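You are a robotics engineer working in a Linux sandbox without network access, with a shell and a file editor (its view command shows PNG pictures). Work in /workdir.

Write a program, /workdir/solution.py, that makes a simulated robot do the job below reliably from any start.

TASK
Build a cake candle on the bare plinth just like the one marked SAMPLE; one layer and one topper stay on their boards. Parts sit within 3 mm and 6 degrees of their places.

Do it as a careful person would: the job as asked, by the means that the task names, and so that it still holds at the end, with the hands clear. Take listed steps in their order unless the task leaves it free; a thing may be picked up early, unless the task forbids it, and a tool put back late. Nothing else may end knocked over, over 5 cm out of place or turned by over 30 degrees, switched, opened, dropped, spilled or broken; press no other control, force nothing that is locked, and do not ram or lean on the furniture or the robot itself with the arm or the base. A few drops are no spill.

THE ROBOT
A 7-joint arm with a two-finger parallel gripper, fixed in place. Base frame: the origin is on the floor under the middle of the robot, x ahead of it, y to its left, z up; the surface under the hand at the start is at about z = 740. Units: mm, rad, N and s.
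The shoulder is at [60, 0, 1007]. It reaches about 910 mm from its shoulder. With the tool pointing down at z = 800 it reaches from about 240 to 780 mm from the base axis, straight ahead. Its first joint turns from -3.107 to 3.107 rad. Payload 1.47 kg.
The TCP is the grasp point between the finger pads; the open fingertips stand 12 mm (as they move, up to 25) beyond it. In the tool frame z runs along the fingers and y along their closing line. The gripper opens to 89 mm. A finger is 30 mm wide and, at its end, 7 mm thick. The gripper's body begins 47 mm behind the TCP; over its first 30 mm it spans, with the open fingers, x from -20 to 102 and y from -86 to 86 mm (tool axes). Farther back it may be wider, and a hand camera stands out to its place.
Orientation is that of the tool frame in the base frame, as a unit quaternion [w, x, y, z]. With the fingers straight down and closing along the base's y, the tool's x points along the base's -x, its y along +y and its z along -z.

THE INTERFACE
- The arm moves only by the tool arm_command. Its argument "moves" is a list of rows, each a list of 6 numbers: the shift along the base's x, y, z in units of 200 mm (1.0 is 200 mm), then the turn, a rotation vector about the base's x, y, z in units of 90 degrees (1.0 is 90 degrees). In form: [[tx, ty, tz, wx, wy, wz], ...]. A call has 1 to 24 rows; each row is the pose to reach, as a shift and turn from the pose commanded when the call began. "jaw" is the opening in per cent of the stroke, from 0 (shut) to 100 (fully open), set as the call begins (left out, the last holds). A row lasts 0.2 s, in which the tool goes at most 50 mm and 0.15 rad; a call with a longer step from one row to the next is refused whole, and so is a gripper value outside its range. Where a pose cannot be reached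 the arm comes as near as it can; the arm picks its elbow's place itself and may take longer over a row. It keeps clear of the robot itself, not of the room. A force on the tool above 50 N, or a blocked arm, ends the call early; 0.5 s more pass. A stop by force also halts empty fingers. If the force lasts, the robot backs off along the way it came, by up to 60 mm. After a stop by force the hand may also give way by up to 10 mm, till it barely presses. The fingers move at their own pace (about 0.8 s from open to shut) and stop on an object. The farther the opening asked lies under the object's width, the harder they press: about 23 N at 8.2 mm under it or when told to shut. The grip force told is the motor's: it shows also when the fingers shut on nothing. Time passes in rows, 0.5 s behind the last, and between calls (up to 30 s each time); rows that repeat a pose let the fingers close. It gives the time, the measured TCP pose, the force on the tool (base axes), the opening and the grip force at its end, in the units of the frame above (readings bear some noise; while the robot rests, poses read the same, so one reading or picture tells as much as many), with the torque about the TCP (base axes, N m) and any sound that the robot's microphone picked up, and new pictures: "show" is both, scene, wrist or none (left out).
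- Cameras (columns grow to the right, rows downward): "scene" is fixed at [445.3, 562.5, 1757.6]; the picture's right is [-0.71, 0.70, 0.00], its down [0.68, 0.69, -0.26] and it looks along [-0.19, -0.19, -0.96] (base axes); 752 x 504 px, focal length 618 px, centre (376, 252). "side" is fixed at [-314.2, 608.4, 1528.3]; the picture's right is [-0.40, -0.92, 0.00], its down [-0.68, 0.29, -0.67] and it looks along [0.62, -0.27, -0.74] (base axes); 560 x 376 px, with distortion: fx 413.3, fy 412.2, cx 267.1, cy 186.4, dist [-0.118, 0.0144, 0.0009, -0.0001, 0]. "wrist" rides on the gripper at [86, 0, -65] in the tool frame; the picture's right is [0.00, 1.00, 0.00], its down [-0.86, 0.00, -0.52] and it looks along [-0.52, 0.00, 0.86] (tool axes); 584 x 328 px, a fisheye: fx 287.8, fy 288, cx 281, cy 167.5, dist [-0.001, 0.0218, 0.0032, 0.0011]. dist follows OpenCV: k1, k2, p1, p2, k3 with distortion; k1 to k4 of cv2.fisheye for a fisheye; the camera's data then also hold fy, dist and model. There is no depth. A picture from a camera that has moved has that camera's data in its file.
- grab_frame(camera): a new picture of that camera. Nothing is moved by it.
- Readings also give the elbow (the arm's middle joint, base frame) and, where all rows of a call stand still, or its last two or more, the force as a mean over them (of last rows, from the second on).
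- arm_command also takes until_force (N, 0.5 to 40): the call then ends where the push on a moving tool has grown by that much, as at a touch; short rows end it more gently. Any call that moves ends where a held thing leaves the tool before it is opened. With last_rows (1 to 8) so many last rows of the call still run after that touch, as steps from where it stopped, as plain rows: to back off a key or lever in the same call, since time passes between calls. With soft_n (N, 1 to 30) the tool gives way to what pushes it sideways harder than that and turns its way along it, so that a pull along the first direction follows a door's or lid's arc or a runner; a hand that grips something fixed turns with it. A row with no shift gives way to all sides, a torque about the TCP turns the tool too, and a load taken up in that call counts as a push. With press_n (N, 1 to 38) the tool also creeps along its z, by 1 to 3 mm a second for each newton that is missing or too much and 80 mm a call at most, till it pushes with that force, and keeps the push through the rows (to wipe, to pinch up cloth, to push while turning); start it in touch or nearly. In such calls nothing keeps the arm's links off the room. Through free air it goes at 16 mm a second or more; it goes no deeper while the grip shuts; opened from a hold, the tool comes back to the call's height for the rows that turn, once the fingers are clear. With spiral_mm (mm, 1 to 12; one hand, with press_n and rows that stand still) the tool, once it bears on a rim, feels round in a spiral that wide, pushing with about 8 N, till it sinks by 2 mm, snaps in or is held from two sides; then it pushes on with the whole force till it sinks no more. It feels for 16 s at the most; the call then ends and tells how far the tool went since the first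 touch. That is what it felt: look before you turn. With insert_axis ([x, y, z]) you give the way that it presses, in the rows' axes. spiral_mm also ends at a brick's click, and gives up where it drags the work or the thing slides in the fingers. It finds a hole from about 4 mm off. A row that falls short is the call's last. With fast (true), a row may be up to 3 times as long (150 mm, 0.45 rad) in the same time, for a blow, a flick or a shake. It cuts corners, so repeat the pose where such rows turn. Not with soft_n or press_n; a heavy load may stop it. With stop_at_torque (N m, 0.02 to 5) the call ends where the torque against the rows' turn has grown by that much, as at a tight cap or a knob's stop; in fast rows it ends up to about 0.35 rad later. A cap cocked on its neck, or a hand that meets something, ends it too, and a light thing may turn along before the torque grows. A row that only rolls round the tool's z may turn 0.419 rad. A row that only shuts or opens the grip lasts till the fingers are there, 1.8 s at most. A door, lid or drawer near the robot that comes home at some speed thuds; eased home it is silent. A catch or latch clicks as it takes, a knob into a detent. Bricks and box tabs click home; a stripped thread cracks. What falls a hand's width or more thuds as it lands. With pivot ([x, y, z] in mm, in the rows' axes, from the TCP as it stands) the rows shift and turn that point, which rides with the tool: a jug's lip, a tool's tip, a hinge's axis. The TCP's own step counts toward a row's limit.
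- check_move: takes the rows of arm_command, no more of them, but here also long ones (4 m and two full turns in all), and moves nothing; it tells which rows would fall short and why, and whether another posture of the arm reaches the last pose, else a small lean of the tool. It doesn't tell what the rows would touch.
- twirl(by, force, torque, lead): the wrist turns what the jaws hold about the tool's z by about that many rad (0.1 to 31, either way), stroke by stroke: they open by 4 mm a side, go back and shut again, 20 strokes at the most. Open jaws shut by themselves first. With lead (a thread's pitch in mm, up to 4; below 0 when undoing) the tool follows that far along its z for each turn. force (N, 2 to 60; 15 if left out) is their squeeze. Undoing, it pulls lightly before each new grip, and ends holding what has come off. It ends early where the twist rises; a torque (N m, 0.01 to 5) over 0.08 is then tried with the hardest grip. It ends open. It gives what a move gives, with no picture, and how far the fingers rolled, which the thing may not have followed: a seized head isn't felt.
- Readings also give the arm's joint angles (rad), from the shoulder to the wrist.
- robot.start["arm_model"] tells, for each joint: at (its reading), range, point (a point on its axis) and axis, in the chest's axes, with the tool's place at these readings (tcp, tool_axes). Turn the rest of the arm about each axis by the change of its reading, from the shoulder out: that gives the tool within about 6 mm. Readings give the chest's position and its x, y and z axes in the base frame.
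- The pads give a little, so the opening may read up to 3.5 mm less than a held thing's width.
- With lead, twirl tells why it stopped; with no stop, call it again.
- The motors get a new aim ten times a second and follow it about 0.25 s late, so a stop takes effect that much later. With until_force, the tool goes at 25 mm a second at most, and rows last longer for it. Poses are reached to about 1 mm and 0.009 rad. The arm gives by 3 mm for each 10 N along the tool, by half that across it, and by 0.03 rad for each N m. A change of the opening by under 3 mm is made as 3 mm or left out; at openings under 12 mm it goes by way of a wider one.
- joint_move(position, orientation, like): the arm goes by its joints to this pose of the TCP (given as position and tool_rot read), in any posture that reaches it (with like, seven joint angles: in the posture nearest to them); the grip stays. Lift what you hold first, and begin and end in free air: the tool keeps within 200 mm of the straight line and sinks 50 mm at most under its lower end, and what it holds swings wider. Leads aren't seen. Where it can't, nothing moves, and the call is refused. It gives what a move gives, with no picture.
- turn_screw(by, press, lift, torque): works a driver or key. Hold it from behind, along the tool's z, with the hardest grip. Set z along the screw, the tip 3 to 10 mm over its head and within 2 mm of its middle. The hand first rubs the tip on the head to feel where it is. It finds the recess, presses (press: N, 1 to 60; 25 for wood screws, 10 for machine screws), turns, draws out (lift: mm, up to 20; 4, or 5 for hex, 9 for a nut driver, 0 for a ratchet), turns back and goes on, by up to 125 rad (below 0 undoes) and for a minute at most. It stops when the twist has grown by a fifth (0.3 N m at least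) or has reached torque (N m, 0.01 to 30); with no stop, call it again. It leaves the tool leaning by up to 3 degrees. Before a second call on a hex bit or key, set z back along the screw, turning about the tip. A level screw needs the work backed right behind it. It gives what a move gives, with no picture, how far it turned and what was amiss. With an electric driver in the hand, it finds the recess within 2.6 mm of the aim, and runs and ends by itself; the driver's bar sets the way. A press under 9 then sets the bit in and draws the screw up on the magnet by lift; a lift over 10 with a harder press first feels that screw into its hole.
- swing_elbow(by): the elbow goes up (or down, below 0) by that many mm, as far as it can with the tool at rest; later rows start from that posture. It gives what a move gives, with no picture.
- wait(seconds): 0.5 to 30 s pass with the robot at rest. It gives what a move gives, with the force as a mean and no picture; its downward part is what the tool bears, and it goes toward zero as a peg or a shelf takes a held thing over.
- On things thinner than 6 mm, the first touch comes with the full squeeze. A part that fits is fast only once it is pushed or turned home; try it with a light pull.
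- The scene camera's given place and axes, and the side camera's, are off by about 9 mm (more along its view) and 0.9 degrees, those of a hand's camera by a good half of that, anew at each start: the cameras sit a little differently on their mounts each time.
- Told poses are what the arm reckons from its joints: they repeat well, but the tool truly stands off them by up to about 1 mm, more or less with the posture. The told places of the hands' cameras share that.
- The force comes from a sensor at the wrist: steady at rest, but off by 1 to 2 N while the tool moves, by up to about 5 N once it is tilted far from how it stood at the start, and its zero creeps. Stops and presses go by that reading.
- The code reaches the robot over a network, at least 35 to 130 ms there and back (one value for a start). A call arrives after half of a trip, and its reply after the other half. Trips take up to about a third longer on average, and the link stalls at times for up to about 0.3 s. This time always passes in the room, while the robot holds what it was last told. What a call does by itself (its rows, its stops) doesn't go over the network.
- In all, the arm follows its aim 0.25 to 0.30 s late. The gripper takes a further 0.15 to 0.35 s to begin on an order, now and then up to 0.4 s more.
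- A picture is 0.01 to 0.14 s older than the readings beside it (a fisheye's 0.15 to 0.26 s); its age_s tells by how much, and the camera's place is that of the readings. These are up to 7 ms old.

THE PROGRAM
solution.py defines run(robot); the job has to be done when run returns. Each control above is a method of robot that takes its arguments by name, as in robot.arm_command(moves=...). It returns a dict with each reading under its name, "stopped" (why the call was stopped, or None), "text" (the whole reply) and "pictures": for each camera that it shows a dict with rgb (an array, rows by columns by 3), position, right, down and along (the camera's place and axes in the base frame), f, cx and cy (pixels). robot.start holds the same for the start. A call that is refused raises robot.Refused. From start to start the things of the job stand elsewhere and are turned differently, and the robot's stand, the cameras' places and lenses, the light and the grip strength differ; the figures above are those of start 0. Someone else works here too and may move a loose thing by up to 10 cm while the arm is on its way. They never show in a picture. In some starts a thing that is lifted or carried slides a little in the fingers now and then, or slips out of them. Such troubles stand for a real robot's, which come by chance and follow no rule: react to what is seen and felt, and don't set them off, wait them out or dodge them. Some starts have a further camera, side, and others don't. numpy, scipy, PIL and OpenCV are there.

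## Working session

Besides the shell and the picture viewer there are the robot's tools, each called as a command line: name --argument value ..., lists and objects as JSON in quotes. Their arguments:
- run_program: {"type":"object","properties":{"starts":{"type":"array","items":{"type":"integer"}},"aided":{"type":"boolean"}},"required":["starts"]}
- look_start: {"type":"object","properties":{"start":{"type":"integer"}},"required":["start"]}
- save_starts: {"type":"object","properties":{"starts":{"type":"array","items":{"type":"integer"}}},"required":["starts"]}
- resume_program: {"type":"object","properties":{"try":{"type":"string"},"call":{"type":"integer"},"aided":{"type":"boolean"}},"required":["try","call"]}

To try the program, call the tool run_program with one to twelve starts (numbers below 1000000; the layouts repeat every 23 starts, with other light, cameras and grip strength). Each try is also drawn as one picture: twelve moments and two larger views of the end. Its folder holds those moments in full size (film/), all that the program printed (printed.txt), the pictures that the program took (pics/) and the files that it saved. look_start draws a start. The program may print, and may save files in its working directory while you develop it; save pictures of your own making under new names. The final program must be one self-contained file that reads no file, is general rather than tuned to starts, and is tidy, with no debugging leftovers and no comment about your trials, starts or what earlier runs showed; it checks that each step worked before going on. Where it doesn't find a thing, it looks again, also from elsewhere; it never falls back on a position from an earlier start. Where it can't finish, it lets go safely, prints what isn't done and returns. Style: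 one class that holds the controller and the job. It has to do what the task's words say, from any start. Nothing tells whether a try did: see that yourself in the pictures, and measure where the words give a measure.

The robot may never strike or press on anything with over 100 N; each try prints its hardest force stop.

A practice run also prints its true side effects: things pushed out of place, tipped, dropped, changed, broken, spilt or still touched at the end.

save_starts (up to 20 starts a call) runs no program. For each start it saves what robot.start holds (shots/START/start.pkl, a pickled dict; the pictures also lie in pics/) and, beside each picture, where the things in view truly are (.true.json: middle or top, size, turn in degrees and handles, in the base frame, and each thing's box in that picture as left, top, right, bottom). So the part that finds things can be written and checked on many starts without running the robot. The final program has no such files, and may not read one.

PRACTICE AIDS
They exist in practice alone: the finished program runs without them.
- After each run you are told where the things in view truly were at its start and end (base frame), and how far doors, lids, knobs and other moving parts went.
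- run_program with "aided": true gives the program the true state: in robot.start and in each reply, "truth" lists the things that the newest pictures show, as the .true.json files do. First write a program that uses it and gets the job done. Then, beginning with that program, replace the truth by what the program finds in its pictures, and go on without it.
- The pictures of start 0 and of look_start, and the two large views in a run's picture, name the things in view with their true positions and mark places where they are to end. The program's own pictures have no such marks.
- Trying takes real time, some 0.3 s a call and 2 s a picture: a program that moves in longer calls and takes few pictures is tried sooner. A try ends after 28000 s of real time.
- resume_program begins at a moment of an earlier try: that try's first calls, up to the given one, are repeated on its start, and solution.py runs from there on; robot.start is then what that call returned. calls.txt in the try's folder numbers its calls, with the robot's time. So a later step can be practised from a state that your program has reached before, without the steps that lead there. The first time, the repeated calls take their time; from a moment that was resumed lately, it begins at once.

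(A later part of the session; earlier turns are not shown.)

```bash
cd /workdir && sed -n 520,1010p solution.py
```

```text
        low, high = eyes.min(0) - 300, eyes.max(0) + 300
        points = grid(np.arange(low[0], high[0], MAP_STEP), np.arange(low[1], high[1], MAP_STEP),
                      [height])[:, :, 0]
        colours = np.full(points.shape, np.nan, np.float32)
        nearest = np.full(points.shape[:2], np.inf)
        for view, eye in zip(views, eyes):
            seen = self.colours(self.without(view), points)
            distance = np.linalg.norm(points - eye, axis=-1)
            better = (distance < nearest) & np.isfinite(seen[..., 0])
            colours[better], nearest[better] = seen[better], distance[better]
        return points, colours

    @staticmethod
    def find_slab(points, evidence, size, border):
        """The rectangle with the most evidence along its inside edge and the least outside."""
        reach = np.arange(-1, 1.001, MAP_STEP / 200) * 200
        cells, best = grid(reach, reach, [0])[:, :, 0], (-np.inf, None)
        for yaw in np.radians(np.arange(0, 180, 4)):
            out = (np.abs(apply(turn(z=-yaw), cells)) - size / 2)[..., :2].max(-1)
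            inside, around = (-border < out) & (out < 0), (0 < out) & (out < 14)
            kernel = np.float32(inside / inside.sum() - around / around.sum())
            score = cv2.filter2D(np.float32(evidence), -1, kernel, borderType=cv2.BORDER_CONSTANT)
            if score.max() > best[0]:
                best = score.max(), shift(*points.reshape(-1, 3)[score.argmax()]) @ turn(z=yaw)
        return best

    def find_plinth(self, views):
        """The rough pose of the bare plinth's top: a whole rectangle of grey speckle."""
        points, colours = self.mosaic(views, self.table + PLINTH[2])
        light = np.nan_to_num(colours[..., 0])
        speckle = np.sqrt(np.abs(cv2.cornerMinEigenVal(light, 3)))
        grey = (np.linalg.norm(colours[..., 1:], axis=-1) < 0.15) & (light > -1.0)
        evidence = np.clip(speckle / 0.04 - 0.6, 0, 1) * grey
        return self.find_slab(points, evidence, PLINTH, 40)

    def texture(self, view, frame, size, step):
        """The view's fine pattern of brightness on the xy plane of a frame; zero where unseen."""
        axes = [np.arange(-side / 2, side / 2 + 0.01, step) for side in size]
        light = self.colours(view, apply(frame, grid(*axes, [0])[:, :, 0]))[..., 0]
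        seen = np.isfinite(light)

        def blurred(radius):
            total = cv2.GaussianBlur(np.nan_to_num(light), (0, 0), radius / step)
            return total / (cv2.GaussianBlur(np.float32(seen), (0, 0), radius / step) + 1e-6)

        return np.where(seen, blurred(0.6) - blurred(3.0), 0)

    def match_granite(self, views, top, slack):
        """Pixels at which pairs of views show the same spots of the plinth's top."""
        step, half, size = 0.5, 20, np.array([240, 150])
        slack, matches = int(slack / step), []
        maps = [self.texture(self.without(view), top, size, step) for view in views]
        spots = grid(np.arange(-66, 67, 22), (-22, 0, 22)).reshape(-1, 2)
        for first, second in itertools.combinations(range(len(views)), 2):
            pairs = []
            for spot in spots:
                row, column = np.int32((spot + size / 2) / step)
                patch, area = (maps[index][row - r:row + r + 1, column - r:column + r + 1]
                               for index, r in ((first, half), (second, half + slack)))
                score = cv2.matchTemplate(area, patch, cv2.TM_CCOEFF_NORMED)
                found = peak(score)
                if patch.all() and score.max() > 0.6 and found is not None:
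                    pairs.append([[*spot, 0], [*(spot + (found - slack) * step), 0]])
            if len(pairs) >= 4:
                points = apply(top, pairs)
                matches.append([(views[index], self.project(views[index], points[:, side]))
                                for side, index in enumerate((first, second))])
        return matches

    def calibrate(self, views, top):
        """Finds the camera's mount and the height at which all views of the granite agree."""
        def disagreement(change, mount, matches):
            self.mount = mount @ shift(*change[:3]) @ turn(*change[3:6] / 100)
            spots = [[self.ground_points(view, pixels, top[2, 3] + change[6])
                      for view, pixels in match] for match in matches]
            return np.concatenate([(first - second)[:, :2].ravel() for first, second in spots])

        for slack in (26, 4, 2):
            mount, matches = self.mount, self.match_granite(views, top, slack)
            if len(matches) < len(views):
                return None
            fit = optimize.least_squares(disagreement, np.zeros(7), loss="cauchy",
                                         f_scale=slack / 8, args=(mount, matches))
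            error = np.median(np.abs(disagreement(fit.x, mount, matches)))
            top = shift(z=fit.x[6]) @ top
        return top if error < 0.8 else None

    def find_wicks(self, views, top):
        """The exact pose of the plinth's top, from its two cream wicks over the grey stone."""
        heights = np.arange(20, WICK_LENGTH - 5, 6)
        for slack, step in ((24, 1.0), (7, 0.35)):
            span, feet = np.arange(-slack, slack + 0.01, step), []
            for along in WICKS:
                points = apply(top, grid(span + along, span, heights))
                cream = [-self.colours(view, points)[..., 2] for view in views]
                votes = np.nan_to_num(np.clip(cream, 0.02, 0.1)).mean((0, 3))
                votes = cv2.GaussianBlur(votes, (0, 0), 1.5 / step)
                if peak(votes) is None or votes.max() < 0.045:
                    return None
                feet.append(apply(top, [*(peak(votes) * step - slack + (along, 0)), 0]))
            line = feet[1] - feet[0]
            top = shift(*np.mean(feet, 0)) @ turn(z=np.arctan2(line[1], line[0]))
        return top if abs(np.linalg.norm(line) - np.ptp(WICKS)) < 1.5 else None

    # ---------------------------------------------------------------- parts

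    def sightings(self, kind, view, height):
        """The key points of all that looks like a kind of part, as if they lay at this height."""
        step, eye = 1.25, self.eye(view)
        reach = max(1.15 * (eye[2] - height), 280)
        span = np.arange(-reach, reach, step)
        points = grid(eye[0] + span, eye[1] + span, [height])[:, :, 0]
        colours = self.colours(view, points)
        alike = likeness(colours, kind)
        if kind in LAYERS:
            light = np.nan_to_num(colours[..., 0])
            around = [ring_mean(light, 6, 10, step, side) for side in circle(4)[:, :2]]
            score = (np.min(around, 0) - ring_mean(light, 0, 4, step)) * 2.5
            score *= ring_mean(alike, 6, 14, step) > 0.4
        else:
            score = ring_mean(alike, 0, 8, step) - ring_mean(alike, 19, 24, step)
        tops = (score > 0.35) & (score == ndimage.maximum_filter(score, 15))
        spots = points[tops][np.argsort(-score[tops])][:30]
        if kind not in LAYERS:
            return list(spots[:, None])
        pairs = [np.array(pair) for pair in itertools.combinations(spots, 2)]
        scores = np.array([self.layer_score(kind, view, *pair) for pair in pairs])
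        return [pairs[index] for index in np.argsort(-scores) if scores[index] > 0.75]

    def layer_score(self, kind, view, first, second):
        """The share of a layer's face that has an even wax colour, were these its wick holes."""
        line = (second - first) / np.ptp(WICKS)
        if abs(np.linalg.norm(line) - 1) > 0.2:
            return 0
        top = pose(np.c_[line, np.cross(UP, line), UP], (first + second) / 2)
        spots = grid(np.linspace(-60, 60, 21), (-19, -14, -9, 9, 14, 19), [0])
        face = self.colours(view, apply(top, spots))[:, :, 0]
        tint = np.median(np.nan_to_num(face[..., 1:]), (0, 1))
        if min(LAYERS + ("wood",), key=lambda k: np.linalg.norm(tint - COLOURS[k][1:])) != kind:
            return 0
        even = np.abs(np.diff(face[..., 0], axis=0)).max(1) < 0.15
        return np.mean(likeness(face, kind) > 0.4) * (3 + even.mean()) / 4

    def silhouette(self, kind, view, middle):
        """The pixels round a point that have a topper's colour rather than its surroundings'."""
        scale = self.lens["f"] / np.linalg.norm(middle - self.eye(view))
        span = np.arange(-27, 27, 0.25)
        cells = grid(span, span)
        pixels = self.project(view, middle) + cells * scale
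        tints, own = self.pixel_colours(view, pixels)[..., 1:], np.array(COLOURS[kind][1:])
        limit, off = max(np.linalg.norm(own) / 2, 0.14), np.linalg.norm(tints - own, axis=-1)
        mask = off < limit
        ring = self.project(view, middle) + circle(24)[:, :2] * 24 * scale
        for ground in self.pixel_colours(view, ring)[:, 1:]:
            if np.linalg.norm(ground - own) > limit / 2:
                mask &= off < 2 * np.linalg.norm(tints - ground, axis=-1)
        brush = cv2.getStructuringElement(cv2.MORPH_ELLIPSE, (11, 11))
        labels, _ = ndimage.label(cv2.morphologyEx(np.uint8(mask), cv2.MORPH_OPEN, brush))
        near = labels[np.linalg.norm(cells, axis=-1) < 10]
        return pixels[np.isin(labels, near[near > 0])]

    def topper_edges(self, kind, view, frame, extents):
        """A topper's outermost points, their directions, and how far its silhouette is off."""
        points = shape(kind)
        points = apply(frame, points[points[:, 2] >= 0] if tilt(frame) < 0.6 else points)
        reach = self.project(view, points) @ OUTWARD.T
        offsets = extents - reach.max(0)
        blur = np.clip(np.median(offsets), -1.2, 1.2)
        return points[reach.argmax(0)], OUTWARD, offsets - blur, np.ones(len(OUTWARD))

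    def layer_edges(self, kind, view, frame, reach):
        """Points on a layer's outline and hole rims, their normals, and the edges seen nearby."""
        edges = [((x * 68, y, 11.5), (x, 0, 0)) for x in (-1, 1) for y in range(-14, 15, 4)]
        edges += [((x, y * 25, 11.5), (0, y, 0)) for y in (-1, 1) for x in range(-56, 57, 7)]
        edges += [(hole + 4.5 * out, -out) for hole in key_points(kind) for out in circle(20)]
        points, outward = np.transpose(edges, (1, 0, 2))
        eye = apply(np.linalg.inv(frame), self.eye(view))
        points[(((eye - points) * outward).sum(1) > 0) & (points[:, 2] < LAYER[2]), 2] = 0.5
        pixels, along, out = (self.project(view, apply(frame, points + way))
                              for way in (0, np.cross(UP, outward), outward))
        normals = (along - pixels)[:, ::-1] * (1, -1)
        normals *= np.sign(((out - pixels) * normals).sum(1, keepdims=True))
        normals /= np.linalg.norm(normals, axis=1, keepdims=True)
        steps = np.linspace(-reach, reach, 25)[:, None]
        wax, inner, outer = (self.pixel_colours(view, pixels[:, None] + normals[:, None] * way)
                             for way in (steps - 2.5, steps - 0.8, steps + 0.8))
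        change = np.linalg.norm((np.exp(outer - wax) - np.exp(inner - wax)) * (1, 2, 2), axis=-1)
        strength = change * likeness(wax, kind)
        weights = np.nan_to_num(strength * np.exp(-(steps.T / reach) ** 2)) ** 4 + 1e-15
        offsets = weights @ steps[:, 0] / weights.sum(1)
        return apply(frame, points), normals, offsets, np.tanh(strength.max(1) / 0.1)

    def fit(self, kind, views, frame, motions, extents=None):
        """Moves a part's pose onto its edges in the views; gives the pose and the fit's quality.

        The motions are rows of shifts along, and turns about, the axes of the part's frame.
        """
        middle = key_points(kind).mean(0)
        motions = motions / np.repeat([1, np.ptp(shape(kind)[:, 0]) / 2], 3)
        if kind not in LAYERS and extents is None:
            extents = self.extents(kind, views, apply(frame, middle))

        def moved(by):
            return frame @ shift(*middle + by[:3]) @ turn(*by[3:]) @ shift(*-middle)

        for reach in np.geomspace(6, 2, 7):
            rows = []
            nudges = [moved(motion / 10) @ np.linalg.inv(frame) for motion in motions]
            for index, view in enumerate(views):
                points, normals, *seen = (
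                    self.layer_edges(kind, view, frame, reach) if kind in LAYERS
                    else self.topper_edges(kind, view, frame, extents[index]))
                flow = self.project(view, np.array([apply(nudge, points) for nudge in nudges]))
                slopes = 10 * ((flow - self.project(view, points)) * normals).sum(-1).T
                rows.append(np.column_stack([slopes, *seen]))
            rows = np.concatenate(rows)
            known = rows[np.isfinite(rows).all(1)]
            slopes, offsets, strength = known[:, :-2], known[:, -2], known[:, -1]
            change = np.zeros(len(motions))
            for _ in range(3):
                miss = offsets - slopes @ change
                weighted = slopes.T * strength ** 2 / (1 + (miss * 2.5 / reach) ** 2)
                change = np.linalg.solve(weighted @ slopes + 0.1 * np.eye(len(change)),
                                         weighted @ offsets)
            frame = moved(change @ motions)
        return frame, np.sum(strength / (1 + miss ** 2)) / max(len(known), len(rows) / 2)

    def extents(self, kind, views, middle):
        """How far a topper's silhouette reaches in all directions of each view."""
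        masks = [self.silhouette(kind, view, middle) for view in views]
        return [(mask @ OUTWARD.T).max(0) if len(mask) else np.nan for mask in masks]

    def triangulate(self, views, points):
        """Where the lines from the views' cameras through their points meet."""
        eyes = np.array([self.eye(view) for view in views])
        rays = points - eyes
        across = np.eye(3) - np.einsum("ni,nj->nij", rays, rays / (rays ** 2).sum(1)[:, None])
        return np.linalg.solve(across.sum(0), np.einsum("nij,nj->i", across, eyes))

    def measure_layer(self, part, views, sightings):
        """A layer's pose, flat or aslant, from its holes in each view; and the fit's quality."""
        kind, way = part.kind, np.diff(sightings[0], axis=0)
        pairs = [pair[::1 if np.vdot(np.diff(pair, axis=0), way) > 0 else -1] for pair in sightings]
        holes = np.array([self.triangulate(views, hole) for hole in np.swapaxes(pairs, 0, 1)])
        x, y, z = holes[1] - holes[0]
        top = shift(*holes.mean(0)) @ turn(z=np.arctan2(y, x))
        flat = self.fit(kind, views, top @ shift(z=-LAYER[2]), MOTIONS[[0, 1, 2, 5]])
        top = top @ turn(y=-np.arctan2(z, np.hypot(x, y)))
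        aslant = max((self.fit(kind, views, top @ turn(x=roll) @ shift(z=-LAYER[2]), MOTIONS)
                      for roll in np.arange(-4, 5) * 0.25), key=lambda fit: fit[1])
        # A layer that would rest on even ground needs far better evidence to count as aslant.
        ground = self.relief(0, [part], wicks=False)(apply(flat[0], shape(kind) * 0.85))
        credit = 0.15 if np.abs(ground - flat[0][2, 3]).max() < 4.5 else 0.04
        return aslant if aslant[1] > flat[1] + credit and tilt(aslant[0]) > 0.06 else flat

    def measure_topper(self, part, views, sightings):
        """A topper's pose, upright or fallen, from its middle in each view; and the quality."""
        kind, middle = part.kind, self.triangulate(views, np.concatenate(sightings))
        extents = self.extents(kind, views, middle)
        base = min((self.plinth, *self.boards), key=lambda base: gap(base, shift(*middle)))
        yaws = heading(base) + np.arange(2, 10) * np.pi / 4     # the first one across its row

        def best(rest, yaws, turns):
            rest = turn(x=np.radians(rest)) @ shift(*-key_points(kind)[0])
            motions = np.r_[MOTIONS[:3], [[0, 0, 0, *rest[2, :3]]] * turns or np.zeros((0, 6))]
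            return max((self.fit(kind, views, shift(*middle) @ turn(z=yaw) @ rest, motions, extents)
                        for yaw in yaws), key=lambda fit: fit[1])

        upright = best(0, yaws[:4], True) if kind == "heart" else best(0, yaws[:1], False)
        fallen = max((best(rest, yaws, True) for rest in RESTING_TILTS[kind]), key=lambda f: f[1])
        leaning = self.fit(kind, views, fallen[0], MOTIONS, extents)
        credit = 0.2 if tilt(part.pose) < 0.1 and gap(part.pose, upright[0]) < 3 else 0.06
        rival = max(fallen[1], leaning[1] - 0.15)
        if upright[1] + credit > rival and self.can_stand(part, upright[0]):
            return upright
        return leaning if leaning[1] > fallen[1] + 0.15 else fallen

    def can_stand(self, part, frame):
        """Whether a topper may be upright there: on the ground, or with its peg in a hole."""
        ground = self.table
        if part.kind in PEGGED and part.kind in self.homes:
            holes = [self.plinth @ shift(along, 0, LAYER_COUNT * LAYER[2]) for along in PEG_HOLES]
            if any(gap(frame, hole) < 8 for hole in (self.homes[part.kind], *holes)):
                return True
            ground = self.relief(0, [part], wicks=False)(frame[:3, 3])
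        return apply(frame, shape(part.kind))[:, 2].min() > ground - 5

    # ---------------------------------------------------------------- the scene

    def find_boards(self, points, colours):
        """The poses of the two wooden boards in a map, at the middle of their undersides."""
        wood, boards = likeness(colours, "wood") > 0.4, []
        for _ in range(2):
            score, top = self.find_slab(points, wood, BOARD, 14)
            if score > 0.45:
                boards.append(shift(*top[:2, 3], self.table) @ turn(z=heading(top)))
            wood &= (np.abs(apply(np.linalg.inv(top), points)) > BOARD / 2 + 10).any(-1)
        return boards

    @staticmethod
    def find_bare_table(points, colours):
        """A search tree of the places in a map that have nothing but table round them."""
        plain = (np.linalg.norm(colours[..., 1:], axis=-1) < 0.06) & (colours[..., 0] > -0.6)
        room = ndimage.distance_transform_edt(ndimage.median_filter(plain, 5)) * MAP_STEP
        return spatial.cKDTree(points[room > 20][:, :2])

    def find_sample(self, views):
        """The top face's pose and the pegged toppers of a finished cake, or None."""
        height = self.table + PLINTH[2] + LAYER_COUNT * LAYER[2]
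        seen = [(kind, points[0]) for view in views for kind in PEGGED
                for points in self.sightings(kind, view, height + 11)[:3]]
        length, best = np.ptp(PEG_HOLES), (7, None)
        for (first_kind, first), (last_kind, last) in itertools.combinations(seen, 2):
            x, y, _ = last - first
            stretch = abs(np.hypot(x, y) - length)
            for kind, middle in seen if stretch < best[0] else ():
                error = np.hypot(stretch, np.linalg.norm(middle - (first + last) / 2))
                if error < best[0] and len({kind, first_kind, last_kind}) == 3:
                    top = shift(*middle[:2], height) @ turn(z=np.arctan2(y, x))
                    best = error, (top, [kind, first_kind, last_kind])
        return best[1]

    def read_stripes(self, view, top):
        """The kinds of a cake's layers from the bottom up, read off its side; None if unclear."""
        _, aside, above = apply(np.linalg.inv(top), self.eye(view))
        side = np.sign(aside) * LAYER[1] / 2
        levels = (np.arange(LAYER_COUNT) + 0.5 - LAYER_COUNT) * LAYER[2]
        known, readings = np.array([COLOURS[kind][1:] for kind in LAYERS]), []
        for lift in range(-5, 6):
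            face = grid(np.linspace(-45, 45, 19), [side], levels + lift)[:, 0]
            tints = np.median(np.nan_to_num(self.colours(view, apply(top, face))), 0)[:, None, 1:]
            errors = np.linalg.norm(tints - known, axis=-1)
            rows, columns = optimize.linear_sum_assignment(errors ** 2)
            readings.append((errors[rows, columns].mean(), [LAYERS[index] for index in columns]))
        error, kinds = min(readings)
        return kinds if error < 0.08 and abs(aside) > above / 2 else None

    def find_parts(self, kind, views):
        """The loose parts of one kind on and around the boards, with their rough poses."""
        clouds = [apply(board, slab(BOARD)) for board in self.boards] + self.cake_clouds()
        area = outline(np.concatenate(clouds))
        height = self.table + BOARD[2] + key_points(kind)[0, 2]
        seen = [(np.linalg.norm(points.mean(0) - self.eye(view)), points) for view in views
                for points in self.sightings(kind, view, height)[:1 if kind in LAYERS else 4]
                if distance_to(area, points) < 130]
        groups = []
        for _, points in sorted(seen, key=lambda sighting: sighting[0]):
            near = [group for group in groups if np.linalg.norm((group[0] - points).mean(0)) < 22]
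            if near:
                near[0].append(points)
            else:
                groups.append([points])
        parts = []
        for points, *_ in sorted(groups, key=len, reverse=True):
            x, y, _ = points[-1] - points[0]
            frame = shift(*points.mean(0) - key_points(kind).mean(0)) @ turn(z=np.arctan2(y, x))
            parts.append(Record(kind=kind, pose=frame, dropped=False))
        return parts

    def track_plinth(self, views):
        """Finds the plinth again by the pattern of its granite; tells whether that worked."""
        def search(top, slack, yaws, step):
            pattern = cv2.resize(self.granite, None, fx=0.5 / step, fy=0.5 / step,
                                 interpolation=cv2.INTER_AREA)
            size, best = (np.array(pattern.shape) - 1) * step + 2 * slack, (0, None)
            for view, yaw in itertools.product(views, np.radians(yaws)):
                seen = np.clip(self.texture(view, top @ turn(z=yaw), size, step), -0.25, 0.25)
                score = cv2.matchTemplate(seen, pattern, cv2.TM_CCORR) / np.sum(pattern ** 2)
                if score.max() > best[0] and peak(score) is not None:
                    best = score.max(), top @ turn(z=yaw) @ shift(*peak(score) * step - slack)
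            return best

        for slack, yaws in ((12, np.arange(-3, 3.1, 1.5)), (130, np.arange(-45, 45.1, 1.5))):
            score, top = search(self.plinth, slack, yaws, 1.0)
            if top is not None:
                score, top = search(top, 3, np.arange(-1, 1.1, 0.25), 0.5)
            if score > 0.1:
                self.plinth = top
                return True
        return False

    def cake_clouds(self, wicks=True):
        """Convex clouds of points for the plinth, its wicks and the parts on it."""
        wick = slab(np.array([3, 3, WICK_LENGTH]))
        clouds = [slab(PLINTH, PLINTH[2])] + [wick + (along, 0, 0) for along in WICKS if wicks]
        clouds += [apply(step.seats[0], shape(step.kind)) for step in self.steps if step.done]
        return [apply(self.plinth, cloud) for cloud in clouds]

    def sample_clouds(self):
        cake = slab(LAYER * (1, 1, LAYER_COUNT) + (4, 4, 0))
        toppers = slab(np.array([LAYER[0], 28, WICK_LENGTH]))
        return [apply(self.sample, cloud) for cloud in (slab(PLINTH, PLINTH[2]), cake, toppers)]

    def relief(self, margin, ignored, wicks=True, reserved=()):
        """A function that gives the height of what stands within a margin of points' places."""
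        clouds = [*self.cake_clouds(wicks), *self.sample_clouds(), *reserved]
        clouds += [apply(board, slab(BOARD)) for board in self.boards]
        clouds += [apply(part.pose, shape(part.kind)) for part in self.parts
                   if not any(part is other for other in ignored)]
        heights, corner = np.full((2800, 2800), self.table, np.float32), self.shoulder[:2] - 1400
        for cloud in sorted(clouds, key=lambda cloud: cloud[:, 2].max()):
            rim = (outline(cloud) - corner + circle(12)[:, :2] * margin).reshape(-1, 2)
            cv2.fillConvexPoly(heights, np.int32(outline(rim).round()), cloud[:, 2].max())

        def height(points):
            cells = np.clip(np.int32(points[..., :2] - corner + 0.5), 0, len(heights) - 1)
            return heights[cells[..., 1], cells[..., 0]]
        return height

    # ---------------------------------------------------------------- looking around

    def survey(self, wide):
        """Views straight down over the area that the room's fixed camera watches."""
        scene = self.robot.start["pictures"]["scene"]
        eye, along = np.array(scene["position"]), np.array(scene["along"])
        middle = self.bearing(eye + along * (self.table - eye[2]) / along[2])
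        radii, bearings = SURVEYS[wide]
        views = []
        for row, radius in enumerate(radii):
            for bearing in middle + np.array(bearings[::(-1) ** row]):
                spot = np.r_[self.shoulder[:2], self.table] + radius * direction(bearing)
                views.append(self.without(self.look(spot + 310 * UP, [spot])))
        return views

    def study_plinth(self, survey):
        """Locates the bare plinth and calibrates the camera on it; tells whether that worked."""
        score, top = self.find_plinth(survey)
        if score < 0.35:
            return False
        centre, views = top[:3, 3], []
        for swing, back, aside, height in PLINTH_VIEWS:
            bearing = self.bearing(centre) + swing
            eye = centre + apply(turn(z=bearing), (back, aside, height))
            views.append(self.look(eye, [centre], bearing))
        top = self.calibrate(views + survey, top)
        self.plinth = None if top is None else self.find_wicks(views, top)
        if self.plinth is None:
            return False
        self.table = self.plinth[2, 3] - PLINTH[2]
        patterns = [self.texture(view, self.plinth, PLINTH[:2] - 8, 0.5) for view in views]
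        self.granite = np.clip(np.median(patterns, 0), -0.25, 0.25)
        return True

    def study_sample(self):
        """Reads the sample from beside it, and lists the steps that copy it."""
        cake = apply(self.sample, slab(LAYER * (1, 1, LAYER_COUNT + 2)))
        near = -np.sign(self.sample[:3, 1] @ direction(self.bearing(self.sample[:3, 3])))
        for aside in near * np.array([150, 110, 190, -150]):
            view = self.look(apply(self.sample, (0, aside, 230)), cake)
            seen = self.find_sample([view])
            layers = seen and self.read_stripes(view, seen[0])
            if layers:
                break
        else:
            raise Setback("the sample could not be read")
        top, toppers = seen
        way = 1 if top[:3, 0] @ self.plinth[:3, 0] > 0 else -1
        places = [(kind, 0, level) for level, kind in enumerate(layers)]
        places += [(kind, way * along, LAYER_COUNT) for kind, along in zip(toppers, PEG_HOLES)]
        places += [("swirl", along, LAYER_COUNT) for along in WICKS]
        for kind, along, level in places:
            seats = list(shift(along, 0, level * LAYER[2]) @ spins(kind))
            self.steps.append(Record(kind=kind, seats=seats, done=False))
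        print("The sample, from the bottom up:", ", ".join(layers + toppers))

    def take_stock(self, wanted=None):
        """Finds where everything stands; looks again from elsewhere while something is missing."""
        views = []
        for wide in (False, True):
            views += self.survey(wide)
            if self.granite is None:
                self.table_colour = np.nanmedian(
                    [view.image[20:170:4, 100:-100:4] for view in views[3:]], (0, 1, 2))
            if not (self.study_plinth(views) if self.granite is None else self.track_plinth(views)):
                missing = "the plinth"
                continue
            others = [self.without(view, *self.cake_clouds()) for view in views]
            chart = self.mosaic(views, self.table + BOARD[2] / 2)
            boards, sample = self.find_boards(*chart), self.find_sample(others)
            if len(boards) < 2 or sample is None:
                missing = "the sample" if sample is None else "a board"
                continue
            self.boards, self.bare = boards, self.find_bare_table(*chart)
            self.sample = sample[0] @ shift(z=-LAYER_COUNT * LAYER[2])
            self.list_parts([self.without(view, np.concatenate(self.sample_clouds()))
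                             for view in others])
            if wide or wanted is None or any(part.kind == wanted for part in self.parts):
                return
        raise Setback(f"{missing} was not found")

    def list_parts(self, views):
```

```bash
cd /workdir && sed -n 1010,1512p solution.py
```

```text
    def list_parts(self, views):
        """Renews the list of loose parts; those that the views don't show stay as last known."""
        known, self.parts = self.parts, []
        for kind in LAYERS + PEGGED + ("swirl",):
            count = len(WICKS) if kind == "swirl" else 1
            count -= sum(step.done and step.kind == kind for step in self.steps)
            found = self.find_parts(kind, views)
            found += [part for part in known if part.kind == kind
                      and all(gap(part.pose, other.pose) > 22 for other in found)]
            self.parts += found[:count]

    def close_views(self, part):
        """Pairs of views from above a part's supposed place, each pair from other sides."""
        kind, keys = part.kind, apply(part.pose, key_points(part.kind))
        middle = keys.mean(0)
        for angle in self.bearing(middle) + self.setbacks + np.array([np.pi / 2, 0]):
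            views = [self.look(middle + side * direction(angle) + 215 * UP, keys)
                     for side in (-70, 70)]
            if gap(part.pose, self.plinth) < 100 and not self.track_plinth(views):
                raise Setback("the plinth is no longer where it was")
            twins = [apply(self.plinth @ step.seats[0], shape(kind) * 1.2)
                     for step in self.steps if step.done and step.kind == kind]
            yield [self.without(view, np.concatenate(self.sample_clouds()), *twins)
                   for view in views]

    def inspect(self, part):
        """Measures a part at or near its supposed place; tells whether it is there."""
        keys, fits = apply(part.pose, key_points(part.kind)), []
        for found in (self.measure(part, views, keys + rise * UP)
                      for views in self.close_views(part) for rise in (0, 35, 65, -35)):
            fits += found
            if any(quality > 0.7 or part.kind not in LAYERS for _, quality in fits):
                break
        if not fits:
            self.forget(part)
            return False
        part.pose = max(fits, key=lambda fit: fit[1] - gap(fit[0], part.pose) / 300)[0]
        part.dropped = False
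        self.settle(part)
        return True

    def measure(self, part, views, keys):
        """The good fits of a part in two views, near to where its key points are supposed."""
        kind, middle, fits = part.kind, keys.mean(0), []
        count = 2 if kind in LAYERS else 4
        seen = [self.sightings(kind, view, middle[2])[:count] for view in views]
        pairs = [(keys, keys), *itertools.product(*seen)]
        # Where just one view shows a layer's holes, their spacing tells how far away they are.
        for eye, sightings in zip(map(self.eye, views), seen):
            for holes in sightings if kind in LAYERS and not all(seen) else ():
                scale = np.ptp(WICKS) / np.linalg.norm(holes[1] - holes[0])
                pairs.append([eye + (holes - eye) * scale] * 2)
        for pair in pairs:
            centres = np.mean(pair, 1)
            if (np.linalg.norm(self.triangulate(views, centres) - middle) < 140
                    and np.linalg.norm(np.diff(centres, axis=0)) < 70):
                measure = self.measure_layer if kind in LAYERS else self.measure_topper
                fits.append(measure(part, views, pair))
        return [(frame, quality) for frame, quality in fits if quality > 0.55]

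    def forget(self, part):
        self.parts = [other for other in self.parts if other is not part]

    def settle(self, part):
        """Corrects a part's measured height to that of the surface that it evidently rests on."""
        points = apply(part.pose, shape(part.kind))
        ground = self.relief(0, [part], wicks=False)(points).max()
        levels = [points[:, 2].min()] + [part.pose[2, 3]] * bool(tilt(part.pose) < 0.01)
        error = min(np.subtract(levels, ground), key=abs)
        if abs(error) < 4.5:
            part.pose = shift(z=-error) @ part.pose

    def still_there(self, part):
        """Checks from close by that a part has not been moved since it was measured."""
        view = self.without(self.photograph())
        level = np.c_[part.pose[:2, :3], np.zeros((2, 3))]
        frame, quality = self.fit(part.kind, [view], part.pose, level)
        return quality > 0.35 and gap(frame, part.pose) < 4

    # ---------------------------------------------------------------- planning

    def headroom(self, ignored):
        """A function that tells how far a tool pose must rise to clear all but these parts."""
        reliefs = self.relief(1.5, ignored), self.relief(5, ignored)

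        def lift(tool, openings, allowed=0.0):
            needed = 0.0
            for points, relief, spare in zip(hand_points(*openings), reliefs, (1.4, 4)):
                points = apply(tool, points)
                needed = max(needed, (relief(points) - points[:, 2]).max() + spare)
                if needed > allowed:
                    return None
            return needed
        return lift

    def holds(self, part, lift, rough=False, risk=np.inf):
        """The ways to take a part up, the safest first; rough ones heed only where a topper is."""
        kind, frame = part.kind, part.pose
        if rough:
            cloud = apply(frame, shape(kind))
            foot = *np.mean(outline(cloud), (0, 1)), cloud[:, 2].min()
            kind, frame = "lump", pose(self.plinth[:3, :3], foot)
        frames, outward = frame @ spins(kind), hand_axes(self.bearing(frame[:3, 3]), 0)
        ways = [way[1:] for way in grips(kind, tilt(frame) > 0.1) if way[0] < risk]
        for play, (width, grasp) in itertools.product((PICK_PLAY, RELEASE_PLAY), ways):
            openings = (width, width + play) + (NARROWEST_TOPPER,) * rough
            tools = [tool for tool in frames @ grasp if tool[2, 2] < -0.7 and abs(tool[2, 1]) < 0.6]
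            tools.sort(key=lambda tool: turn_between(tool, outward) + 9 * abs(tool[2, 1])
                       + 9 * np.linalg.norm(tool[:3, 1] @ part.pose[:3, 1:3]))
            for tool in tools:
                above = backed_off(tool, APPROACH)
                if (lift(tool, openings) is not None
                        and all(self.solve(way) is not None for way in (above, tool))):
                    yield Record(part=part, width=width, play=play, rough=rough, taken=tool,
                                 above=above, grasp=np.linalg.inv(part.pose) @ tool)
                    break

    def placing(self, hold, sites, start, lift):
        """The tool pose that leaves the part at one of the sites, and how far it then sinks."""
        kind, on_cake = hold.part.kind, gap(sites[0], self.plinth) < 85
        if kind in LAYERS:
            slide = 24 if on_cake else 3
        else:
            slide = 3 if on_cake and kind in PEGGED else 15
        goals = [goal for goal in sites @ hold.grasp if goal[2, 2] < 0.1 and abs(goal[2, 1]) < 0.6]
        # Closing across the cake, the fingers keep farthest from the wicks and the other toppers.
        row = 9 * self.plinth[:3, 0] * (on_cake and tilt(hold.part.pose) < 0.1)
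        goals.sort(key=lambda goal: turn_between(goal, start) + gap(goal, start) / 200
                   + abs(goal[:3, 1] @ row))
        for goal in goals:
            rise = lift(goal, (hold.width, hold.width + RELEASE_PLAY), slide)
            if rise is not None:
                goal = shift(z=rise) @ goal
                if all(self.solve(way) is not None for way in (goal, self.raised(goal, hold))):
                    return goal, rise
        return None

    def plan(self, part, sites, rough):
        """A hold by which the part can be both taken and left at one of the sites; or None."""
        lift = self.headroom([part])
        holds = self.holds(part, lift, rough) if sites else ()
        return next((hold for hold in holds if self.placing(hold, sites, hold.taken, lift)), None)

    def free_sites(self, part, attitudes, reserved):
        """Poses in which the part, in such an attitude and any heading, would rest in the open."""
        ground, around, *wider = (self.relief(margin, [part], reserved=reserved)
                                  for margin in (0, 22, 60, 110, 160))
        on_board = grid(range(-60, 61, 20), range(-120, 121, 20), [0]).reshape(-1, 3)
        spots = np.concatenate([np.unique((self.bare.data / 20).round() * 20, axis=0),
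                                *(apply(board, on_board)[:, :2] for board in self.boards)])
        radii = np.linalg.norm(spots - self.shoulder[:2], axis=1)
        spots = spots[(380 < radii) & (radii < 660) & (around(spots) < ground(spots) + 1)
                      & (ground(spots) < self.table + BOARD[2] + 1)]
        costs = np.linalg.norm(spots - part.pose[:2, 3], axis=1)
        costs += 2 * np.abs(np.linalg.norm(spots - self.shoulder[:2], axis=1) - 540)
        costs += 200 * sum(relief(spots) > ground(spots) + 1 for relief in wider)
        points, sites = shape(part.kind), []
        for spot in spots[costs.argsort()]:
            level, outward = ground(spot), direction(self.bearing(spot))
            for attitude, angle in itertools.product(attitudes, np.radians(range(0, 360, 30))):
                height = level - apply(attitude, points)[:, 2].min()
                site = shift(*spot, height) @ turn(z=angle) @ attitude
                cloud = apply(site, points[::7] * 1.2)
                facing = part.kind in LAYERS or abs(site[2, 2]) > 0.7 or (
                    site[:3, 2] @ outward > -0.2 and wider[0](apply(site, 100 * UP)) < level + 15)
                known = level > self.table + 1 or self.bare.query(cloud[:, :2])[0].max() < 10
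                if facing and known and around(cloud).max() - 1 < level < ground(cloud).min() + 1:
                    sites.append(site)
            if len(sites) > 50 * len(attitudes):
                break
        return sites

    @staticmethod
    def resting(flat, relief):
        """The pose in which a layer would come to rest if it were let down at this level one."""
        spots = grid(np.linspace(-62, 62, 22), np.linspace(-21, 21, 11), [1]).reshape(-1, 3)
        along, across, height = optimize.linprog(
            UP, -spots, -relief(apply(flat, spots)), bounds=(None, None)).x
        return shift(z=height) @ flat @ turn(x=np.arctan(across), y=-np.arctan(along))

    def ways_out(self, part, movable, support, risk):
        """Free shifts, the shortest first, that leave a layer so well supported and grippable."""
        relief, lift = self.relief(1, [part, *movable]), self.headroom([part, *movable])
        points, table = apply(part.pose, shape(part.kind)[::3]), outline(self.bare.data)
        passable = np.maximum(self.relief(2, [part, *movable])(points), points[:, 2].min() + 3)
        flat = shift(*points.mean(0)[:2]) @ turn(z=heading(part.pose))

        def suits(way):
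            ground = relief(apply(shift(*way) @ flat, shape(part.kind)))
            if np.mean(ground > ground.max() - 1) < support:
                return False
            moved = Record(kind=part.kind, pose=self.resting(shift(*way) @ flat, relief))
            return (distance_to(table, [moved.pose[:3, 3]]) < 0 and tilt(moved.pose) < 0.35
                    and next(self.holds(moved, lift, risk=risk), None))

        guides = [heading(guide) for guide in (flat, self.plinth, self.sample, *self.boards)]
        outs = direction(np.add.outer(guides, np.arange(4) * np.pi / 2).ravel())
        for length, out in itertools.product(range(15, 180, 10), outs):
            swept = points + np.arange(length, 0, -5)[:, None, None] * out
            if (np.all(relief(swept) <= passable)
                    and all(suits(out * (length - short)) for short in (0, 8))):
                yield out * length

    def shoves(self, part, way):
        """Strokes by which the fingertips could shove a layer: from behind, or pressed on it."""
        cloud, ahead = apply(part.pose, shape(part.kind)), way / np.linalg.norm(way)
        middle, lift = cloud.mean(0), self.headroom([part])
        spreads = 20 if abs(ahead @ part.pose[:3, 0]) > 0.7 else 60, 0
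        for back, pitch, quarter in itertools.product((0, 15, 5, -5), np.arange(8) * 0.1, range(4)):
            bearing, spread = np.arctan2(*ahead[1::-1]) + quarter * np.pi / 2, spreads[quarter % 2]
            corner = shift(*middle - back * direction(bearing)) @ hand_axes(bearing, pitch)
            reach = shift(15, 0, -fingertip(spread))
            if back:
                under = np.abs((cloud - corner[:3, 3]) @ direction(bearing) - 15) < 15
                starts = [(shift(z=cloud[under, 2].max() - middle[2]) @ corner, 0)]
            else:
                hand = apply(corner @ reach, np.concatenate(hand_points(spread)))
                front = (hand[hand[:, 2] < cloud[:, 2].max() + 2] @ ahead).max()
                corner = shift(*ahead * ((cloud @ ahead).min() - front - 3)) @ corner
                # Far out the hand has to lean, and may have to straighten up as it comes in.
                starts = [(shift(z=rise) @ corner, ease) for rise in (-2, 1) for ease in (0, 0.2)]
            for start, ease in starts:
                path = [shift(*way * share) @ start @ turn(y=-ease * share) @ reach
                        for share in np.linspace(0, 1, 8)]
                ends = shift(z=APPROACH) @ path[0], path[0], path[-1]
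                if (all(lift(tool, (spread,)) is not None for tool in path)
                        and all(self.solve(tool) is not None for tool in ends)):
                    yield Record(start=path[0], end=path[-1], spread=spread, pressed=bool(back))

    # ---------------------------------------------------------------- handling

    def pick(self, part, sites, rough=False):
        """Takes a part up so that it can be left at one of the sites; False if there is no way."""
        hold = self.plan(part, sites, rough)
        if hold is None:
            return False
        self.travel(hold.above, hold.width + hold.play)
        if not self.still_there(part):
            raise Setback(f"the {part.kind} part has been moved")
        if self.move(hold.taken, pace=8, until_force=TOUCH) > 3:
            raise Setback(f"something is in the way at the {part.kind} part")
        self.set_opening(0)
        if abs(self.state["gripper_width"] - hold.width) > (22 if rough else 4):
            self.set_opening(hold.width + hold.play)
            raise Setback(f"the {part.kind} part was not gripped properly")
        self.held, hold.reading = hold, self.state["gripper_width"]
        self.homes.setdefault(part.kind, part.pose)
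        if self.move(hold.above, pace=20, settle=0) > 5:
            raise Setback(f"the {part.kind} part did not come free")
        return True

    def lower(self, goal, slide=0.0, force=TOUCH):
        """Lowers the held part till it touches; tells how far above the goal that was."""
        self.move(goal if slide else shift(z=-2) @ goal, pace=8, until_force=force)
        return self.tool[2, 3] - goal[2, 3]

    def release(self):
        hold, self.held = self.held, None
        self.set_opening(hold.width + RELEASE_PLAY)
        if abs(self.tool[2, 1]) > 0.1:
            self.move(backed_off(self.tool, 30), pace=15, settle=0)
        self.rise()

    def thread(self, goal, slide):
        """Lowers a layer over the wicks; while it lands on their tips, tries places round about."""
        for aside in (np.zeros(3), *circle(6) * 2.5):
            aim = shift(*aside) @ goal
            self.travel(self.raised(aim))
            if any(self.lower(aim, slide, force) < 12 for force in (TOUCH, 2 * TOUCH)):
                return True
        return False

    def plug(self, goal, slide):
        """Lowers a topper into its hole or over its wick, feeling round for it if need be."""
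        push, search, limit = (2, 3.5, 5.5) if self.held.part.kind in PEGGED else (12, 7, 12)
        self.travel(self.raised(goal))
        short = self.lower(goal, slide)
        if short > push:
            short = self.lower(goal, slide, 2 * TOUCH)
        if short > search:
            self.command([self.tool] * 2, press_n=10, spiral_mm=5, insert_axis=[0, 0, -1])
            short = self.lower(pose(goal[:3, :3], [*self.tool[:2, 3], goal[2, 3]]), slide)
        return short < limit and np.linalg.norm((self.tool - goal)[:2, 3]) < 6.5

    def put_on_cake(self, seats):
        """Threads or plugs the held part into one of these seats, given in the plinth's frame."""
        def placing():
            sites = [self.plinth @ seat for seat in seats]
            found = self.placing(hold, sites, self.tool, self.headroom([hold.part]))
            if found is None:
                raise Setback(f"the {kind} part cannot be brought to its place")
            return found

        hold, kind = self.held, self.held.part.kind
        self.watch_plinth(placing()[0])
        goal, slide = placing()
        if not (self.thread if kind in LAYERS else self.plug)(goal, slide):
            raise Setback(f"the {kind} part did not go down to its seat")
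        hold.part.pose = shift(z=-slide) @ goal @ np.linalg.inv(hold.grasp)
        self.release()

    def watch_plinth(self, goal):
        """Checks the plinth's place from beside the goal, where the held part doesn't hide it."""
        over = self.raised(goal)
        upright = hand_axes(heading(over @ turn(y=-np.pi / 4)), 0) if over[2, 2] > -0.85 else over
        sides = [pose(upright[:3, :3], over[:3, 3] + side * upright[:3, 1]) for side in (-115, 115)]
        sample = outline(self.sample_clouds()[0])

        def cost(side):
            return gap(side, self.tool) + 150 * (distance_to(sample, [side[:3, 3]]) < 50)

        for beside in sorted(sides, key=cost):
            self.travel(self.within_reach(self.raised(beside)))
            found = self.track_plinth([self.photograph()])
            if found:
                return
        raise Setback("the plinth is no longer where it was")

    def set_aside(self, part, reserved=()):
        """Moves a part into the open, upright or as near to that as can be; False if it can't."""
        choices = [([np.eye(4)], False)]
        if part.kind in LAYERS:
            choices.append(([turn(x=lean) for lean in (-0.97, 0.97)], False))
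        else:
            if tilt(part.pose) > 2:
                choices += [(turn(x=lean) @ spins(part.kind), False) for lean in (np.pi / 2, 2.1)]
            choices.append(([pose(part.pose[:3, :3], (0, 0, 0))], True))
        here = apply(part.pose, shape(part.kind))
        for attitudes, rough in choices:
            sites = self.free_sites(part, attitudes, [*reserved, *[here] * rough])
            if self.pick(part, sites, rough):
                break
        else:
            return False
        goal, slide = self.placing(self.held, sites, self.held.taken, self.headroom([part]))
        self.travel(shift(z=20) @ goal)
        if self.lower(goal, slide) > 8:
            raise Setback(f"something is in the way of the {part.kind} part")
        part.pose = shift(z=-slide) @ goal @ np.linalg.inv(self.held.grasp)
        self.release()
        return True

    def needed(self, but):
        kinds = [step.kind for step in self.steps if not step.done]
        return [part for part in self.parts if part is not but and part.kind in kinds]

    def clear(self, cloud, part, depth=0):
        """Sets aside another needed part that lies in or beside this cloud, if there is one."""
        for other in self.needed(part) if depth < 3 else ():
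            if distance_to(outline(cloud), apply(other.pose, shape(other.kind))) < 18:
                if self.inspect(other) and not self.set_aside(other, [cloud]):
                    self.make_room(other, depth + 1)
                return True
        return False

    def make_room(self, part, depth=0):
        """Drags a layer that can't be gripped into the open, or moves what hems a part in."""
        cloud = apply(part.pose, shape(part.kind))
        for demands in ((0.85, 1.5), (0, 1.5), (0, 3.6)) if part.kind in LAYERS else ():
            for way in self.ways_out(part, [], *demands):
                for shove in self.shoves(part, way):
                    return self.drag(part, shove)
            way = next(self.ways_out(part, self.needed(part), *demands), None)
            if way is not None and self.clear(np.r_[cloud, cloud + way], part, depth):
                return None
        if not self.clear(cloud, part, depth):
            raise Setback(f"the {part.kind} part cannot be gripped")

    def drag(self, part, shove):
        """Draws a layer along with the fingertips."""
        way, _ = offset(shove.start, shove.end)
        ahead = way / np.linalg.norm(way)
        self.travel(shift(z=APPROACH) @ shove.start, shove.spread)
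        if not self.still_there(part):
            raise Setback(f"the {part.kind} part has been moved")
        if self.move(shove.start, pace=8, until_force=3) > 5:
            raise Setback(f"something is in the way at the {part.kind} part")
        if shove.pressed:
            strokes = int(np.linalg.norm(way) / 30) + 1
            for stroke in [np.zeros(3)] + [way / strokes] * strokes:
                self.move(shift(*stroke) @ self.tool, pace=1.5, settle=3, press_n=TOUCH,
                          insert_axis=[0, 0, -1])
        else:
            self.move(shift(*3 * ahead * (1, 1, 0)) @ shove.end, pace=8, until_force=TOUCH)
        part.pose = shift(*(self.tool - shove.start)[:2, 3]) @ part.pose
        self.move(shift(*15 * UP - 3 * ahead) @ self.tool, settle=0)

    def let_go(self):
        """Sets what the hand holds down, where it was taken if possible, and lifts the hand."""
        with contextlib.suppress(Setback):
            if self.held:
                self.travel(self.held.above)
        if self.held:
            way = (self.held.taken - self.held.above)[:3, 3]
            self.lower(shift(*way * (self.tool - self.held.taken)[2, 3] / -way[2]) @ self.tool)
            self.held.part.pose = self.tool @ np.linalg.inv(self.held.grasp)
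            self.release()
        self.rise()

    # ---------------------------------------------------------------- the job

    def is_seated(self, part, step):
        seat = self.plinth @ step.seats[0]
        x, y, z = apply(np.linalg.inv(seat), part.pose[:3, 3])
        turned = min(turn_between(seat @ spin, part.pose) for spin in spins(part.kind))
        turned = turned if len(step.seats) == 2 else tilt(part.pose)
        return np.hypot(x, y) < PLACE_ERROR and abs(z) < PLACE_ERROR and turned < TURN_ERROR

    def advance(self, part, step):
        """Brings a part to its seat, or else into a state from which that will be easier."""
        choices = [step.seats]
        fallen = tilt(part.pose) > 0.6
        if fallen and part.kind in PEGGED:
            taken = [other.seats[0][0, 3] for other in self.steps[LAYER_COUNT:] if other.done]
            holes = [along for along in PEG_HOLES if along not in taken]
            choices.append([shift(along, 0, LAYER_COUNT * LAYER[2]) @ spin
                            for along in holes for spin in spins("swirl")])
        for seats in choices:
            if self.pick(part, [self.plinth @ seat for seat in seats]):
                return self.put_on_cake(seats)
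        if not self.set_aside(part):
            self.make_room(part)

    def fetch(self, kind):
        """The nearest loose part of a kind, freshly measured."""
        for part in self.parts:
            if part.dropped and part.kind != kind:
                self.inspect(part)
        for place in ("as last seen", "anywhere", "on the cake"):
            if place == "anywhere":
                self.take_stock(kind)
            elif place == "on the cake":
                self.parts.append(Record(kind=kind, pose=shift(z=20) @ self.plinth, dropped=True))
            parts = [part for part in self.parts if part.kind == kind]
            for part in sorted(parts, key=lambda part: gap(part.pose, self.tool)):
                if self.inspect(part):
                    return part
        raise Setback(f"the {kind} part was not found")

    def work_on(self, step):
        """One round of looking and handling; tells whether the step's part is seen in its seat."""
        part = self.fetch(step.kind)
        if self.is_seated(part, step):
            self.forget(part)
            step.done = True
        elif not self.clear(apply(self.plinth, slab(LAYER)), part):
            self.advance(part, step)
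        return step.done

    def prepare(self):
        self.take_stock()
        self.study_sample()
        return True

    def persist(self, task, tries):
        """Repeats a task till it reports success; tells how many rounds that took, 0 if in vain.

        After every second setback, the whole scene is looked over afresh.
        """
        self.setbacks, stale = 0, False
        for rounds in range(1, tries + 1):
            try:
                self.let_go()
                if stale and self.steps:
                    self.take_stock()
                stale = False
                if task():
                    return rounds
            except (Setback, self.robot.Refused, np.linalg.LinAlgError) as setback:
                print(f"Setback: {setback}.")
                self.setbacks += 1
                stale = self.setbacks % 2 == 0
        return 0

    def assemble(self):
        """Does the steps in order; then goes over the toppers that later trouble may have upset."""
        doubted = []
        for index, step in enumerate(self.steps):
            rounds = self.persist(functools.partial(self.work_on, step), TRIES)
            if not rounds:
                return
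            if rounds > 2:
                doubted = self.steps[LAYER_COUNT:index]
        for step in doubted:
            step.done, seat = False, self.plinth @ step.seats[0]
            self.parts.append(Record(kind=step.kind, pose=seat, dropped=False))
            self.persist(functools.partial(self.work_on, step), TRIES)

    def build(self):
        if self.persist(self.prepare, 3):
            self.assemble()
        self.persist(lambda: True, 3)
        left = [step.kind for step in self.steps if not step.done]
        if not self.steps:
            print("Not done: the sample was not read, so nothing was built.")
        elif left:
            print(f"Not done: these parts are not in place: {', '.join(left)}.")
        else:
            print("The cake candle is finished.")


def run(robot):
    CakeBuilder(robot).build()
```

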